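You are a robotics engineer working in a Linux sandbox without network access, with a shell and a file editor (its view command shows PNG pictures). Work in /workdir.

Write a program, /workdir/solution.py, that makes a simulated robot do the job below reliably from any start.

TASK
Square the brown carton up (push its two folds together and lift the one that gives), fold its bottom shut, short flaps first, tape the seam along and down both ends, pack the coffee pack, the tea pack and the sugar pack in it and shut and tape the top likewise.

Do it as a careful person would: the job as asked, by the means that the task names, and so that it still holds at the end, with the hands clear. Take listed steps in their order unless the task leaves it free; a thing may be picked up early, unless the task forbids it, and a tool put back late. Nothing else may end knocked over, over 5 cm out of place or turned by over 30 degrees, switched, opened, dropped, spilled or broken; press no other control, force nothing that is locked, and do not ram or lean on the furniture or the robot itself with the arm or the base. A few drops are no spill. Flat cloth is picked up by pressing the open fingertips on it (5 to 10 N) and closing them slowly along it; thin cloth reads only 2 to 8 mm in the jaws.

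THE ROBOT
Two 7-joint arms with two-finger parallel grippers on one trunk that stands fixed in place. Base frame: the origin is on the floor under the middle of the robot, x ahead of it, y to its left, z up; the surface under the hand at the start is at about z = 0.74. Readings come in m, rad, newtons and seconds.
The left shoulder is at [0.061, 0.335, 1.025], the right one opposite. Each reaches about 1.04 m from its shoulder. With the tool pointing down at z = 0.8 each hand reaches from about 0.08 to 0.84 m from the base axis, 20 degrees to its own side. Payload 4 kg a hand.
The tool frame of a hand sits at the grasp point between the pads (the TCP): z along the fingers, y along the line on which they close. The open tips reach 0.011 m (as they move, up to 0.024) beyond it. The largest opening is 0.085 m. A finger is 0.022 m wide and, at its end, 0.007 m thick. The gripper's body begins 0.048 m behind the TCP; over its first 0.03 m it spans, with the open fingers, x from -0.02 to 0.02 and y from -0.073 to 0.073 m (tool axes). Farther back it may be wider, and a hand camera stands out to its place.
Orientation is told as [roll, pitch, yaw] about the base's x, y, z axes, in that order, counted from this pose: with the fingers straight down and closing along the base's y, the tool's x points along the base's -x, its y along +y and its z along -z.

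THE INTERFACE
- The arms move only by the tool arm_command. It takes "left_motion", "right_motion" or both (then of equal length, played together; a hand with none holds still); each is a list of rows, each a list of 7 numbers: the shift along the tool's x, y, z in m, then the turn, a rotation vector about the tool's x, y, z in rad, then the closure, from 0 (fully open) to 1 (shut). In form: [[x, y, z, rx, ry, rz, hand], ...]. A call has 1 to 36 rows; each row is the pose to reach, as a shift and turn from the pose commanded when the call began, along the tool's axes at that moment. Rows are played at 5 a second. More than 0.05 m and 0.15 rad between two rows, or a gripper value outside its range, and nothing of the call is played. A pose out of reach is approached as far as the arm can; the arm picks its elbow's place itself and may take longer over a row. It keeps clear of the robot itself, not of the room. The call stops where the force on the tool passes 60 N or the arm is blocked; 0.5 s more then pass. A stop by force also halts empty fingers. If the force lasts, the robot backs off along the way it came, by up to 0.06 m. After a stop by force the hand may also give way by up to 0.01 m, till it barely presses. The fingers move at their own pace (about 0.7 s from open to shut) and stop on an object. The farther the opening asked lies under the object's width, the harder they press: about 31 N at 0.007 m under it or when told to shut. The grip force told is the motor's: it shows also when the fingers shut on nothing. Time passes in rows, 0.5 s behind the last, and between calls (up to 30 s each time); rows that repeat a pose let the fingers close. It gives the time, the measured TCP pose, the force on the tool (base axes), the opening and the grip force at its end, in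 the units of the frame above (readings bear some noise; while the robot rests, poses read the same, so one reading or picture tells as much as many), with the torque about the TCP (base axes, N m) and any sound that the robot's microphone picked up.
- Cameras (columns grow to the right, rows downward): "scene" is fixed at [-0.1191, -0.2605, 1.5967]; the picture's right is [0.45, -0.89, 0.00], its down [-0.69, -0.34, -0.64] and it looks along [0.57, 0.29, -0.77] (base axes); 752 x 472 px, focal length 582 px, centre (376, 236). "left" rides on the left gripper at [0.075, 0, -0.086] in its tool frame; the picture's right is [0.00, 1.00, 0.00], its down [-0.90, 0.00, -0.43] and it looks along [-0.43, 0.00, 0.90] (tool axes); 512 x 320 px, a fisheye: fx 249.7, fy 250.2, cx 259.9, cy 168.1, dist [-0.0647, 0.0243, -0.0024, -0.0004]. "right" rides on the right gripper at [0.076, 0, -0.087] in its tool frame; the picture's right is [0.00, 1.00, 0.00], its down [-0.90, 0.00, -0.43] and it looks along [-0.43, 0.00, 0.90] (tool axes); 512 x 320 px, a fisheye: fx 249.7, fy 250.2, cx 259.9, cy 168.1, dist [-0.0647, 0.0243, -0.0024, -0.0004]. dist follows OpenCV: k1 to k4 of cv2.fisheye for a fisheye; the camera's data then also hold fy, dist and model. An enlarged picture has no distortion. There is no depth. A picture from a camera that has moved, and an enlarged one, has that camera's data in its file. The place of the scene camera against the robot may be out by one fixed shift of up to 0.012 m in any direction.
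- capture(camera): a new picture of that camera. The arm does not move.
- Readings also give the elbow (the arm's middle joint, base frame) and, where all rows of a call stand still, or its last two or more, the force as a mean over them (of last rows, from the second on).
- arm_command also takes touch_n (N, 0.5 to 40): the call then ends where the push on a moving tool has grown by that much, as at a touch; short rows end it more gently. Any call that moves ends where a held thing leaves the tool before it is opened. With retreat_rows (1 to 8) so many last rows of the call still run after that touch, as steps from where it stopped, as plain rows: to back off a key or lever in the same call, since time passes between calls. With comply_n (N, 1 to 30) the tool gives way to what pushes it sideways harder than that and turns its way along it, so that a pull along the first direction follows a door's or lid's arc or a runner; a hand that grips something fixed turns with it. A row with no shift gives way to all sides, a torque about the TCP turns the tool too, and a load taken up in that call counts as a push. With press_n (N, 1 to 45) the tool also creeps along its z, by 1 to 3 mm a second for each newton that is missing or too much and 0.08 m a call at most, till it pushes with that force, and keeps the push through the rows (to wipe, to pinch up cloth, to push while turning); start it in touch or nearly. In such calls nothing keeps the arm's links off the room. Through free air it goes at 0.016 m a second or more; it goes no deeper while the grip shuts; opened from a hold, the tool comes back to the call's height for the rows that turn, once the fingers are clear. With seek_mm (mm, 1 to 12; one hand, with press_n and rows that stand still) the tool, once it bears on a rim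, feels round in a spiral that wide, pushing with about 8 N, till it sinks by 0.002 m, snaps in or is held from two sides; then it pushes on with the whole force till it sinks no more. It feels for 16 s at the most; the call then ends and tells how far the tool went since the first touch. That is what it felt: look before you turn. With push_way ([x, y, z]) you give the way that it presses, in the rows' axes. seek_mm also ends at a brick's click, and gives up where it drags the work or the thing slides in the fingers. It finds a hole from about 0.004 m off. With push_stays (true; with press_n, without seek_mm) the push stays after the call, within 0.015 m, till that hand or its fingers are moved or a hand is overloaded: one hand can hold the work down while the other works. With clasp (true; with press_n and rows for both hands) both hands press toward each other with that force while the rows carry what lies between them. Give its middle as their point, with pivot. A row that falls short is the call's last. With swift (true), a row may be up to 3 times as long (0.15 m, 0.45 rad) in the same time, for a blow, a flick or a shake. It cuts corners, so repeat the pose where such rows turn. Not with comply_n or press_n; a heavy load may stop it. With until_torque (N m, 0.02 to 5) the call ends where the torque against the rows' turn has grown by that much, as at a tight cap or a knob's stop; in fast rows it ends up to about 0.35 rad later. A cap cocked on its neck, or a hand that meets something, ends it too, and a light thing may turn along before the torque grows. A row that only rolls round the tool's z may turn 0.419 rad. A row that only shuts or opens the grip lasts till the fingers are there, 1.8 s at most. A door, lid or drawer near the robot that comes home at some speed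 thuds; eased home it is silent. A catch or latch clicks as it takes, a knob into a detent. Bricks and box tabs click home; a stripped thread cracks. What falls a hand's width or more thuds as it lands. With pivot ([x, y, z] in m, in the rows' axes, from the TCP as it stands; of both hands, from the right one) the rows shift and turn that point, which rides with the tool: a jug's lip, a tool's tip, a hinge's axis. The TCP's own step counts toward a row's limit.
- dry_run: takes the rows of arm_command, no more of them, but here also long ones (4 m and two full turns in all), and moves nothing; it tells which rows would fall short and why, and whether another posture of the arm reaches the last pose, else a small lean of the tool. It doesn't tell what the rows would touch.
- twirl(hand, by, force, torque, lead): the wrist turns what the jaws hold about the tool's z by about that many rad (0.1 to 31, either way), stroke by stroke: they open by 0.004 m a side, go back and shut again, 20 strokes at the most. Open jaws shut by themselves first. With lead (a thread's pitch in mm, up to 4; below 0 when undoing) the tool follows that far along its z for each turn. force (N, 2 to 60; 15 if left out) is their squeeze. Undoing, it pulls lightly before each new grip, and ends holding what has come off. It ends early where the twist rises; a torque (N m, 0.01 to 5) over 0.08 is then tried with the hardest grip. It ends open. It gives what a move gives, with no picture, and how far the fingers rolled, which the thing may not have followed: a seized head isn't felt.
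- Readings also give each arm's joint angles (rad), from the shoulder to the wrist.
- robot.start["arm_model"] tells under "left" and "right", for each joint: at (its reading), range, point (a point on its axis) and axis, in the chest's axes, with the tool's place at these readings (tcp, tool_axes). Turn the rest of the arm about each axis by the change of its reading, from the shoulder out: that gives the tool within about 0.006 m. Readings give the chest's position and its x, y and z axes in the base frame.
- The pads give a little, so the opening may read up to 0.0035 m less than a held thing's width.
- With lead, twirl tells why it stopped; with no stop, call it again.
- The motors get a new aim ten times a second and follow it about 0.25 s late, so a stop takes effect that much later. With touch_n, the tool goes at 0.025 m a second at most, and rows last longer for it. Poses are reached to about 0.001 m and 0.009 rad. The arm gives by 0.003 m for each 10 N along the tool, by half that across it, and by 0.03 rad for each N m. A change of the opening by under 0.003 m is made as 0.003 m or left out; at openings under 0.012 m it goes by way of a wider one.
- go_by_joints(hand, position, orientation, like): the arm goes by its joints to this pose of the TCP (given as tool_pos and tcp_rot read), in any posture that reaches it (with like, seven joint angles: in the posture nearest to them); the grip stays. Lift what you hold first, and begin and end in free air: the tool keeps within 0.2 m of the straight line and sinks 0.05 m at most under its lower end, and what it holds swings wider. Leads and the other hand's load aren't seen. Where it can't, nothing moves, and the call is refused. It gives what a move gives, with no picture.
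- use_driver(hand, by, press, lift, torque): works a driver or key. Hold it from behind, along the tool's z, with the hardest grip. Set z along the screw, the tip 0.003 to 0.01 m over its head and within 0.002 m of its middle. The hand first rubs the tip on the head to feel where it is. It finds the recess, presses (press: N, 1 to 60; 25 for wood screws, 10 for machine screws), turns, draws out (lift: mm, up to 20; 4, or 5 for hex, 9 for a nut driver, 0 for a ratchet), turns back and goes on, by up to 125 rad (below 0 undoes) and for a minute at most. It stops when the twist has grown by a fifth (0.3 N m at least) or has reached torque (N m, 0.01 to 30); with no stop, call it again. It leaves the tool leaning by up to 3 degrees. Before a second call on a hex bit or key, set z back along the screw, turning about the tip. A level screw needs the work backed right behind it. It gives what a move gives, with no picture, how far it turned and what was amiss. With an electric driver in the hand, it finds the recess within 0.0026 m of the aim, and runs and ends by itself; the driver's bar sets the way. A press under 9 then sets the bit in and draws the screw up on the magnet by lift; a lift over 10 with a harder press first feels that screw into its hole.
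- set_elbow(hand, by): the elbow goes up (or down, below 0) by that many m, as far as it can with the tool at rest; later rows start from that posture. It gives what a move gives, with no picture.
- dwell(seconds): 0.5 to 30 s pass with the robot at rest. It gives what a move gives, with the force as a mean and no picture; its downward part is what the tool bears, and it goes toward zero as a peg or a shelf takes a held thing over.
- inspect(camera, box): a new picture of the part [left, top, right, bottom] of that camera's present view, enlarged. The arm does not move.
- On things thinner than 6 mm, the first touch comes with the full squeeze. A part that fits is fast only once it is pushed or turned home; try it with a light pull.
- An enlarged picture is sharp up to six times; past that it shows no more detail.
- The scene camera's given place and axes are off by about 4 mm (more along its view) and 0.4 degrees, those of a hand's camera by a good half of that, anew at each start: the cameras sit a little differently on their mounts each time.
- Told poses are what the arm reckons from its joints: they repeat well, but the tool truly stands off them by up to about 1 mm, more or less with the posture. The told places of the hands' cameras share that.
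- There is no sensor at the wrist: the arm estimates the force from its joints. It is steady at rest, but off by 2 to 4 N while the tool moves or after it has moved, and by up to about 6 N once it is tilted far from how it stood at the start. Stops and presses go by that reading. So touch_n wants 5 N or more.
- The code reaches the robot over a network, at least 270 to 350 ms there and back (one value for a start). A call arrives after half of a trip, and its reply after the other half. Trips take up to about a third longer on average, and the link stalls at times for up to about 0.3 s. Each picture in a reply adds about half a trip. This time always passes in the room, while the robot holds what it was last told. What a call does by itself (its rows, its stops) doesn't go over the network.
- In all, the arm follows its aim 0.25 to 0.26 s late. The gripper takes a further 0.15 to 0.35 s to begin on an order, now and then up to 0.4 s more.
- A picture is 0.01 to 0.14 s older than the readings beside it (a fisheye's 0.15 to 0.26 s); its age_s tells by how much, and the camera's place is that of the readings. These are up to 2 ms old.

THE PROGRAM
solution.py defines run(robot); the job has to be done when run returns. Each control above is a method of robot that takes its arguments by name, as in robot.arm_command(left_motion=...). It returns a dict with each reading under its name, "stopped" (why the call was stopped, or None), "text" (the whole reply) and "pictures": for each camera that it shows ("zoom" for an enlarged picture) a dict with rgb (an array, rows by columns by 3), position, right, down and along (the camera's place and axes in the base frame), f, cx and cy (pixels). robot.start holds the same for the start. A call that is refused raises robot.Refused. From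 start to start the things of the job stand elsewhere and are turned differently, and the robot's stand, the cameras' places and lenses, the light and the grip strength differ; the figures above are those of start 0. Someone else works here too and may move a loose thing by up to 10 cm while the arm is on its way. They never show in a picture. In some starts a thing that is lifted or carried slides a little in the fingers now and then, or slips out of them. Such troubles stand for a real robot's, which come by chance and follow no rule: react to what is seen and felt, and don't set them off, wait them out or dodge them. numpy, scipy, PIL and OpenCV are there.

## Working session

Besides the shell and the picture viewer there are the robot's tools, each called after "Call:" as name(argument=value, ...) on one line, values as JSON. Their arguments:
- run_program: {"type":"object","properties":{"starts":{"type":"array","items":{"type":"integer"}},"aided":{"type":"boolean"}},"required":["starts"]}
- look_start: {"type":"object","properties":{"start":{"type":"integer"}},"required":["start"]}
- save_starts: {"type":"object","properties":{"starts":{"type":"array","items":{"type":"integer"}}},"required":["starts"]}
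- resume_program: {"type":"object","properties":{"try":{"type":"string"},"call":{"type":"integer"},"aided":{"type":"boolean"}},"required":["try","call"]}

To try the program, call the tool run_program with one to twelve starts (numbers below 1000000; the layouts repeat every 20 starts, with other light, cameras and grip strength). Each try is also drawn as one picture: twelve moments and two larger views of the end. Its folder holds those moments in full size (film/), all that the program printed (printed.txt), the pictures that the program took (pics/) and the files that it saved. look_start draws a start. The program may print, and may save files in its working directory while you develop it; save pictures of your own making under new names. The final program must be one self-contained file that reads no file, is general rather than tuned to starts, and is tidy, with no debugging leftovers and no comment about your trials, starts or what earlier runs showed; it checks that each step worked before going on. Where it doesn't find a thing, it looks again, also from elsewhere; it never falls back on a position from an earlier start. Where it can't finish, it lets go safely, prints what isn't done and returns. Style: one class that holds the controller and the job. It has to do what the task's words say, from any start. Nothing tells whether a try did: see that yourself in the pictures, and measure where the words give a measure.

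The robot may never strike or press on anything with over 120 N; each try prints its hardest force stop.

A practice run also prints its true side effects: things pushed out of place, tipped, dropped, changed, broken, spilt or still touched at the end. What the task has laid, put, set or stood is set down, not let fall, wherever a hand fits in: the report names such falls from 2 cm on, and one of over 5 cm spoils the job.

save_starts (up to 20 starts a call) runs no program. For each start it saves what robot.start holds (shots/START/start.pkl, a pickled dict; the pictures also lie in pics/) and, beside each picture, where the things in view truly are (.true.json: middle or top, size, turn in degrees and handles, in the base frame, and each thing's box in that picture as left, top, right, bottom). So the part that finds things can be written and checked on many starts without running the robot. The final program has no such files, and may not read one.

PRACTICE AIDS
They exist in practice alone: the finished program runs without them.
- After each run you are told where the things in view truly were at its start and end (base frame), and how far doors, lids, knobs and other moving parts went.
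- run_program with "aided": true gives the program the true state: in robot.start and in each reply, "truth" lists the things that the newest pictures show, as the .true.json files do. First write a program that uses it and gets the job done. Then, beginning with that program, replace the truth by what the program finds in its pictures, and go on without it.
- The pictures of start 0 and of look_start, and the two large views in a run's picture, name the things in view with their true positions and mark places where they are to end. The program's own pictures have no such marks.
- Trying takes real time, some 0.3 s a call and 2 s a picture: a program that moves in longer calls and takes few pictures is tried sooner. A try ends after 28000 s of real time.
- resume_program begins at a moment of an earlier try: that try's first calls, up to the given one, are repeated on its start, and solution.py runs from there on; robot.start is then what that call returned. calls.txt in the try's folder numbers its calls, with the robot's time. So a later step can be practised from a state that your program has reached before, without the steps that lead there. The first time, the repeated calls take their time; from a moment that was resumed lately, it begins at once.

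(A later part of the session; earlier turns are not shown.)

View /workdir/tmp/a.png

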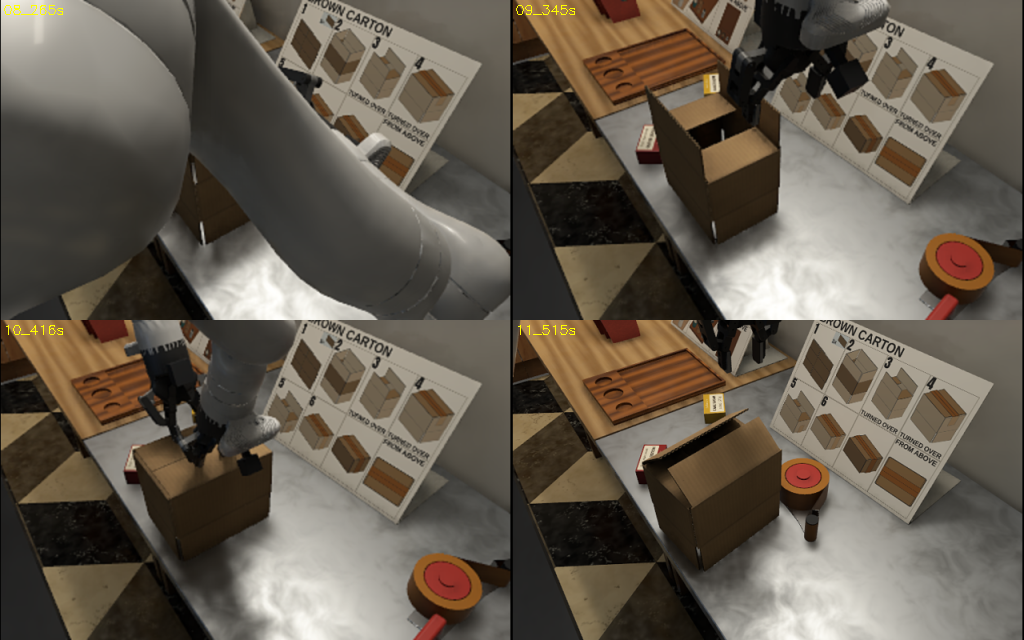

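```bash
cd /workdir && ls && wc -l src/main.py
```

```text
__pycache__
dev
endv.py
fm.py
jumps.py
kin.py
lg.py
lib.py
mk.sh
mk2.py
off.py
pics
runs
shots
solution.py
src
start0
sv.py
t
tmp
v.py
1543 src/main.py
```

```bash
cd /workdir && sed -n 1,420p src/main.py
```

```text
"""Square up a flat carton, shut and tape its bottom, pack it, and shut and tape its top.

All seeing is done with the two hand cameras, by fitting the outlines of things to their colours.
A pose of a hand is (position, axes) or (position, axes, opening); a place on the table is (x, y, yaw).
Folded card springs back, so creases are bent past their place where they can be, and held till they have set.
Each seam gets two strips of tape, one from each end wall, with the carton turned round between them.
"""
import re

import cv2
import numpy as np
from scipy.spatial.transform import Rotation

X, Y, Z = np.eye(3)
rad = np.radians
HANDS = ("left", "right")
SIDE = {"left": 1.0, "right": -1.0}
DOWN = np.diag([-1.0, 1.0, -1.0])
TABLE = 0.74
CLEAR = TABLE + 0.35                    # above this height the hands travel freely
WRIST = 0.309                           # from the wrist to the grasp point

LONG, SHORT = 0.1018, 0.0718            # from the carton's middle to the middle of its end and side walls
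BOARD = 0.0035                          # the thickness of its card
BOTTOM_RIM, TOP_RIM = 0.173, 0.1045     # height of the upper creases: standing on the top flaps, and on the bottom
PACKS = {"coffee": ("red", (0.090, 0.052, 0.040)),      # colour and size, in the order of packing
         "tea": ("green", (0.085, 0.050, 0.038)),
         "sugar": ("yellow", (0.088, 0.054, 0.032))}

HUB_RADIUS, HANDLE_WIDTH = 0.036, 0.022
FAR_SLID = 0.017                                      # past this the camera cannot tell how far the gun has slid
GRIP_FROM_HUB = np.array([-0.070, -0.0265, 0.030])    # in the axes of the gun as it lies, from the table up
HANDLE_END = np.array([-0.156, 0.0265, 0.028])        # likewise, where it lies plate up
HUB = np.array([0.070, -0.0265, -0.028])              # these three in the axes of the hand that holds it
ROLLER = np.array([0.177, 0.0325, 0.001])
GUN_CORNERS = np.array([[0.19, 0.04, 0.03], [0.18, 0.0, 0.03], [0.1, -0.075, 0.03]])
GUN_STANCES = [(-14, 0.018, True), (50, 0.2, True),   # the handle's slope, its tail's height, and if it is on edge
               *((slope, 0.025 + 0.27 * np.sin(rad(slope)), False) for slope in (0, 15, 25, 35, 45, 55, 65))]

COLOURS = {"red": (2, 15, 0.16, 0.06), "brown": (31, 8, 0.24, 0.06),    # hue, its spread, least saturation and value
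           "yellow": (46, 9.5, 0.24, 0.3), "green": (125, 55, 0.085, 0.06)}
SWEEPS = ((0.45, 0.05), (0.54, 0.12), (0.36, 0.12))     # how far ahead and how much wider the hands look over the table
CELL = 0.005                            # the maps of the table have cells of this size, at the points of GRID
GRID = np.dstack([*np.meshgrid(0.1 + CELL * np.arange(180), -0.9 + CELL * np.arange(300), indexing="ij"),
                  np.full((180, 300), TABLE)])


class Failed(Exception):
    """A step could not be done."""


class Slipped(Failed):
    """What a hand held is no longer in it."""


# ---- geometry

def vec(*a):
    return np.array(a, float)


def unit(v):
    return v / np.linalg.norm(v)


def turn(axis, angle):
    """The matrix of a turn about an axis."""
    x, y, z = unit(np.asarray(axis, float))
    k = np.array([[0, -z, y], [z, 0, -x], [-y, x, 0]])
    return np.eye(3) + np.sin(angle) * k + (1 - np.cos(angle)) * k @ k


def rotvec(matrix):
    return Rotation.from_matrix(matrix).as_rotvec()


def heading(yaw):
    return vec(np.cos(yaw), np.sin(yaw), 0)


def wrap(angle, period=np.pi):
    return (angle + period / 2) % period - period / 2


def on_table(place, offset=(0, 0, 0)):
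    """A point given in the axes of a place on the table."""
    return vec(place[0], place[1], TABLE) + np.asarray(offset) @ turn(Z, place[2]).T


def axes(z, x):
    """Tool axes with the fingers along z and the camera on the side x."""
    z = unit(z)
    x = unit(x - z * (x @ z))
    return np.column_stack([x, np.cross(z, x), z])


def leaning(out, degrees, camera):
    """Axes of a hand that points down and leans toward `out`."""
    return axes(-Z * np.cos(rad(degrees)) - out * np.sin(rad(degrees)), camera)


def tip_at(point, R, opening, edge=0.0):
    """The pose with the fingertips at a point: their middle, their edge on the camera's side (1) or the other (-1)."""
    length = np.interp(opening, [0, 0.02, 0.035, 0.05, 0.07, 0.085], [0.024, 0.0235, 0.0225, 0.0205, 0.016, 0.011])
    return point - 0.011 * edge * R[:, 0] - length * R[:, 2], R, opening


def gun_grip(place, upturned=False):
    """The pose of the hand on the handle of the lying tape gun."""
    return on_table(place, HANDLE_END if upturned else GRIP_FROM_HUB), axes(-Z, heading(place[2]))


def moved(pose, by):
    return (pose[0] + by, *pose[1:])


def closure(opening):
    return float(np.clip(1 - opening / 0.085, 0, 1))


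# ---- the outlines of things

def cuboid(low, high, step=0.012):
    """Points along the edges of a block, each with the normals of the two faces that meet there."""
    low, high, rows = vec(*low), vec(*high), []
    for k in range(3):
        i, j = (k + 1) % 3, (k + 2) % 3
        count = round((high[k] - low[k]) / step)
        for n in range(count):
            for a, b in ((-1, -1), (-1, 1), (1, -1), (1, 1)):
                share = np.zeros(3)
                share[[k, i, j]] = (n + 0.5) / count, a > 0, b > 0
                rows.append([low + share * (high - low), a * np.eye(3)[i], b * np.eye(3)[j]])
    return np.array(rows)


def block(length, width, height, floor=0.0, step=0.012):
    """The outline of a block about the middle of its foot."""
    return cuboid((-length / 2, -width / 2, floor), (length / 2, width / 2, floor + height), step)


def ring(radius, height):
    """The outline of a level circle."""
    return np.array([[radius * d + height * Z, d, d] for d in map(heading, np.arange(24) * np.pi / 12)])


def gun_outline(upturned):
    """The red parts of the lying tape gun that show from above, about its hub."""
    if upturned:
        hub = ring(HUB_RADIUS, 0.05)
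        return np.vstack([hub[hub[:, 0, 1] < -0.017], cuboid((-0.191, 0.0155, 0.004), (-0.081, 0.0375, 0.034))])
    handle = cuboid((-0.191, -0.0375, 0.013), (-0.059, -0.0155, 0.045))
    return np.vstack([ring(HUB_RADIUS, 0.058), handle[handle[:, 0, 0] < -0.066]])


def handle_outline(slope, height, on_edge):
    """The gun's handle about its tail end, which is at this height, sloping down to the nose."""
    across, up = (0.016, 0.011) if on_edge else (0.011, 0.016)
    edges = cuboid((-0.02, -across, -up), (0.105, across, up)) @ turn(Y, rad(slope)).T
    edges[:, 0, 2] += height
    return edges


def tube_outline(degrees):
    """The carton lying on its front wall, opened by this angle, about the middle of that wall."""
    c, s = np.cos(rad(degrees)), np.sin(rad(degrees))
    shear = np.array([[1, 0, 0], [0, 1, -c], [0, 0, s]])
    edges = block(0.241, 0.2 + 2 * BOARD * s, 0.14 + 2 * BOARD * s)
    normals = edges[:, 1:] @ np.linalg.inv(shear)
    return np.concatenate([edges[:, :1] @ shear.T, normals / np.linalg.norm(normals, axis=2, keepdims=True)], 1)


def walls_outline(rim, skew=0.0):
    """The foot and the corners of the standing carton, its seam along x and its end walls this far out of square."""
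    edges = block(2 * LONG, 2 * SHORT, rim)
    edges[:, 0, 0] += skew * edges[:, 0, 1]
    return edges[edges[:, 0, 2] < rim - 0.001]


# ---- pictures and maps

def sample(view, image, points):
    """What an image of a fisheye view holds at a two-dimensional array of points in the room."""
    d = points - view["position"]
    x, y, z = d @ view["right"], d @ view["down"], d @ view["along"]
    r = np.hypot(x, y) + 1e-9
    angle = np.arctan2(r, z)
    scale = angle * np.polyval([*view["dist"][::-1], 1], angle * angle) / r
    u, v = view["cx"] + view["f"] * x * scale, view["cy"] + view["fy"] * y * scale
    return cv2.remap(image, u.astype(np.float32), v.astype(np.float32), cv2.INTER_LINEAR)


def tint(view, colour, fill=0.0):
    """From 0 to 1, how surely each pixel has a colour; `fill` closes labels of about that half width."""
    hue, spread, palest, darkest = COLOURS[colour]
    h, s, v = np.moveaxis(cv2.cvtColor(view["colour"], cv2.COLOR_RGB2HSV), 2, 0)
    image = (np.clip((spread - abs(wrap(h - hue, 360))) / 3 + 0.5, 0, 1) * np.clip(1.5 * s / palest - 1, 0, 1)
             * np.clip(1.5 * v / darkest - 1, 0, 1)).astype(np.float32)
    size = 2 * int(fill * view["f"] / (view["position"][2] - TABLE)) + 1
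    return cv2.morphologyEx(image, cv2.MORPH_CLOSE, cv2.getStructuringElement(cv2.MORPH_ELLIPSE, (size, size)))


def agreement(view, image, outline, places, reach):
    """For each place, the share of the silhouette that has the colour just inside it and not just outside."""
    c, s = np.cos(places[:, 2:]), np.sin(places[:, 2:])
    points, a, b = (np.stack([c * v[:, 0] - s * v[:, 1], s * v[:, 0] + c * v[:, 1], 0 * c + v[:, 2]], -1)
                    for v in outline.swapaxes(0, 1))
    points += np.c_[places[:, :2], np.full(len(places), TABLE)][:, None]
    sight = view["position"] - points
    shows = (((a * sight).sum(-1) > 0) != ((b * sight).sum(-1) > 0)) | (outline[:, 1] == outline[:, 2]).all(1)
    out = 0.7 * reach * (a + b)
    contrast = sample(view, image, points - out) - sample(view, image, points + out)
    return (shows * contrast).sum(1) / np.maximum(shows.sum(1), 1)


def rating(views, images, outline, place, reach=0.004):
    """The agreement of an outline at one place, summed over the views."""
    return sum(agreement(view, image, outline, place[None], reach)[0] for view, image in zip(views, images))


def fit(views, images, outline, guess, span, swing):
    """The place within span and swing of a guess where an outline suits the images best, and how well."""
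    size = np.hypot(*outline[:, 0, :2].T).max()
    place, step = vec(*guess), span / 3
    shifts, turns = 3, int(np.ceil(swing * size / step))
    while step > 0.0003:
        grid = np.mgrid[-shifts:shifts + 1, -shifts:shifts + 1, -turns:turns + 1].reshape(3, -1).T
        places = place + grid * vec(step, step, step / size)
        scores = sum(agreement(v, i, outline, places, max(1.2 * step, 0.002)) for v, i in zip(views, images))
        place = places[scores >= scores.max() - 0.004].mean(0) if step < span / 4 else places[scores.argmax()]
        step, shifts, turns = step / 2, 2, 2
    return place, max(agreement(v, i, outline, place[None], 0.004)[0] for v, i in zip(views, images))


def best_place(views, colour, outline, width, area, swing=np.pi / 2, fill=0.0):
    """Try an outline on the patches of its colour that are about this wide; the best place and its score."""
    images = [tint(view, colour, fill) for view in views]
    seen = np.max([sample(v, i, GRID + outline[:, 0, 2].max() * Z) for v, i in zip(views, images)], 0) * area
    peak = cv2.GaussianBlur(seen, (0, 0), 0.4 * width / CELL) - cv2.GaussianBlur(seen, (0, 0), 1.2 * width / CELL)
    tops = np.argwhere((peak == cv2.dilate(peak, np.ones((9, 9), np.uint8))) & (peak > 0.08))
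    fits = [fit(views, images, outline, (*GRID[i, j, :2], 0), 0.018 + 0.12 * width, swing)
            for i, j in sorted(tops, key=lambda top: -peak[top[0], top[1]])[:4]]
    place, score = max(fits, key=lambda f: f[1], default=(np.zeros(3), 0))
    return vec(place[0], place[1], wrap(place[2], 2 * swing)), score


def morph(cells, operation, size):
    return cv2.morphologyEx(cells.astype(np.uint8), operation, np.ones((size, size), np.uint8))


def bare_top(views):
    """Where the table's near edge is, and the cells of the map in which its grey top shows."""
    red, green, blue = np.moveaxis([sample(view, view["colour"], GRID) for view in views], 3, 0)
    light = (red + green + blue) / 3
    step = np.log((light[:, 2:72] + 0.02) / (light[:, :70] + 0.02)) * (light[:, :70] > 0.02)
    edge = GRID[np.median(step[:, :, 60:220], axis=2).sum(0).argmax() + 1, 0, 0]
    grey = (red - blue < 0.028 * (red + blue + 0.02)) & (light > 0.17) & (green < 1.1 * red + 0.03)
    return edge, np.any([morph(cells, cv2.MORPH_OPEN, 5) for cells in grey], 0) & (GRID[..., 0] > edge)


def patch(place, low, high):
    """The cells of the table's map under a rectangle given in the axes of a place."""
    local = (GRID - on_table(place)) @ turn(Z, place[2])
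    return ((local[..., :2] >= low) & (local[..., :2] <= high)).all(-1)


def distance_to(cells):
    """For each cell of the map the distance to these cells, below zero within them."""
    outside, inside = (cv2.distanceTransform(m.astype(np.uint8), cv2.DIST_L2, 5) for m in (~cells, cells))
    return CELL * (np.minimum(outside, 1000) - inside)


def distance_from(place):
    """For each cell of the map the distance to a place."""
    return np.linalg.norm(GRID - on_table(place), axis=2)


def lookup(chart, points):
    """What a map of the table holds under these points."""
    cell = np.round((np.asarray(points)[..., :2] - GRID[0, 0, :2]) / CELL).astype(int)
    return chart[np.clip(cell[..., 0], 0, chart.shape[0] - 1), np.clip(cell[..., 1], 0, chart.shape[1] - 1)]


class CartonPacker:
    """The controller of both arms, and the job."""

    def __init__(self, robot):
        self.robot = robot
        self.now = dict(robot.start)
        self.model = robot.start["arm_model"]
        self.chest = vec(*robot.start["chest position"])
        self.p, self.R = {}, {}                         # each hand's commanded position and axes, then its opening
        self.g = {hand: self.opening(hand) for hand in HANDS}
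        self.held = dict.fromkeys(HANDS, 0.0)           # the width of what each hand holds
        self.clasping = False                           # whether the carton is between the hands
        self.heard = []                                 # the sounds of the tape
        self.cast = dict.fromkeys(HANDS, np.ones(3))    # the colour cast of each camera
        self.places = {}                                # where each thing was last seen or put
        self.stances = {}                               # each pack's length, width, height and floor as it stands
        self.fallen = set()                             # the packs that may not be lying flat on the table
        self.bench = self.room = self.tall = None       # maps: the table top, its free part, what stands up on it
        self.spot = self.slide_path = None              # where the carton is worked on, and its way there
        self.views = None                               # the last views of the standing carton
        self.gun_home = None                            # where the gun lay at first
        self.upturned = False                           # whether the gun was last seen lying plate up
        self.seat, self.slid = HUB, np.zeros(3)         # where its hub was when gripped, and how far it has moved
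        self.strips = [False, False]                    # whether a whole strip was laid from each end of the seam
        for hand in HANDS:
            self.resync(hand)

    # ---- the arms

    def call(self, control, **args):
        reply = getattr(self.robot, control)(**args)
        self.now.update(reply)
        return reply

    def measured(self, hand):
        R = Rotation.from_euler("xyz", self.now[hand + "_tcp_rot"]).as_matrix() @ DOWN
        return vec(*self.now[hand + "_tool_pos"]), R

    def resync(self, hand):
        """Take the measured pose for the commanded one, as the robot does after a stop."""
        self.p[hand], self.R[hand] = self.measured(hand)

    def opening(self, hand):
        return self.now[hand + "_gripper_width"]

    def force(self, hand):
        return vec(*self.now[hand + "_force"])

    def from_shoulder(self, hand, point):
        """The level way from a shoulder to a point."""
        return (point - self.chest - self.model[hand]["point"][1]) * vec(1, 1, 0)

    def reach(self, points):
        """How far points are from the left shoulder, whose hand takes the packs."""
        return np.linalg.norm(self.from_shoulder("left", points), axis=-1)

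    def lean_to_reach(self, hand, point):
        """The turn that leans an upright hand toward its shoulder as far as a distant point needs."""
        way = self.from_shoulder(hand, point)
        return turn(np.cross(way, Z), rad(np.interp(np.linalg.norm(way), [0.64, 0.88], [0, 30])))

    def forward(self, hand, q):
        """The tool's pose at these joint angles, and a point on each joint's axis with its direction."""
        m = self.model[hand]
        R, t, points, spins = np.eye(3), self.chest, [], []
        for axis, point, at, angle in zip(m["axis"], np.array(m["point"]), m["at"], q):
            points.append(R @ point + t)
            spins.append(R @ axis)
            step = turn(axis, angle - at)
            R, t = R @ step, t + R @ (point - step @ point)
        return R @ m["tcp"] + t, R @ np.array(m["tool_axes"]).T, np.array(points), np.array(spins)

    def inverse(self, hand, pose, q, rounds):
        """Joint angles near q for a pose, elbow up and out, and how far they miss it."""
        low, high = np.array(self.model[hand]["range"]).T
        for k in range(rounds):
            at, facing, points, spins = self.forward(hand, q)
            miss = np.r_[pose[0] - at, 0.3 * rotvec(pose[1] @ facing.T)]
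            jacobian = np.vstack([np.cross(spins, at - points).T, 0.3 * spins.T])
            solver = jacobian.T @ np.linalg.inv(jacobian @ jacobian.T + 1e-4 * np.eye(6))
            step = solver @ miss
            if k < rounds - 5:
                wish = -3 * ((2 * q - low - high) / (high - low)) ** 11
                wish[:3] += np.cross(spins[:3], points[3] - points[:3]) @ vec(0, 0.5 * SIDE[hand], 4)
                step += 0.15 * (np.eye(7) - solver @ jacobian) @ wish
            q = np.clip(q + step * min(1, 0.4 / (abs(step).max() + 1e-9)), low, high)
        return q, np.linalg.norm(miss)

    def posture(self, hand, poses):
        """The joint angles from which a list of poses is followed most comfortably, and their cost."""
        m = self.model[hand]
        low, high = np.array(m["range"]).T
        wrist = self.from_shoulder(hand, poses[0][0] - WRIST * poses[0][1][:, 2])
        swing = np.arctan2(wrist[1], wrist[0]) * np.sign(m["axis"][0][2])
        found = []
        for forearm in (0, 1.4, -1.4):
            for roll in (-1.6, 1.6):
                first = q = self.inverse(hand, poses[0], vec(swing, 0.5, 0, 1.4, forearm, 1.2, roll), 40)[0]
                costs = []
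                for pose in poses:
                    q, miss = self.inverse(hand, pose, q, 12)
                    tight = np.maximum(0, 0.6 - np.minimum(q - low, high - q))
                    costs.append(100 * miss + 3 * tight @ tight + 0.1 * (abs(q[2]) + abs(q[4]))
                                 + (q[1] < -0.3) + 0.5 * (q[5] < 0))
                found.append((first, max(costs)))
        return min(found, key=lambda f: f[1])

    def overhead(self, hand, pose, height=CLEAR, reach=0.55):
        """A pose above the given one, at least this high, and drawn in till the wrist is within this reach."""
        way = self.from_shoulder(hand, pose[0] - WRIST * pose[1][:, 2])
        p = pose[0] - unit(way) * max(0, np.linalg.norm(way) - reach)
        return vec(p[0], p[1], max(p[2], height)), pose[1]

    def rise(self, *hands):
        """Take hands up to where they travel freely."""
        low = [hand for hand in hands if self.p[hand][2] < CLEAR - 0.01]
        if low:
            self.follow({hand: [self.overhead(hand, (self.p[hand], self.R[hand]))] for hand in low})

    def approach(self, routes):
        """Bring hands from above to the first pose of their routes, in postures that suit the rest."""
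        self.rise(*routes)
        for hand, route in routes.items():
            p, R = self.overhead(hand, route[0])
            q = self.posture(hand, [(p, R), *route])[0]
            try:
                reply = self.call("go_by_joints", hand=hand, position=p.tolist(), like=q.tolist(),
                                  orientation=Rotation.from_matrix(R @ DOWN).as_euler("xyz").tolist())
            except self.robot.Refused:
                start, at = vec(*self.now[hand + "_joint angles"]), self.p[hand]
                self.move(hand, *((at + s * (p - at), self.forward(hand, start + s * (q - start))[1])
                                  for s in np.arange(1, 8) / 8), (p, R))
                continue
            if reply["stopped"]:
                self.resync(hand)
                raise Failed(f"the {hand} arm was stopped: {reply['stopped']}")
            self.p[hand], self.R[hand] = p, R
```

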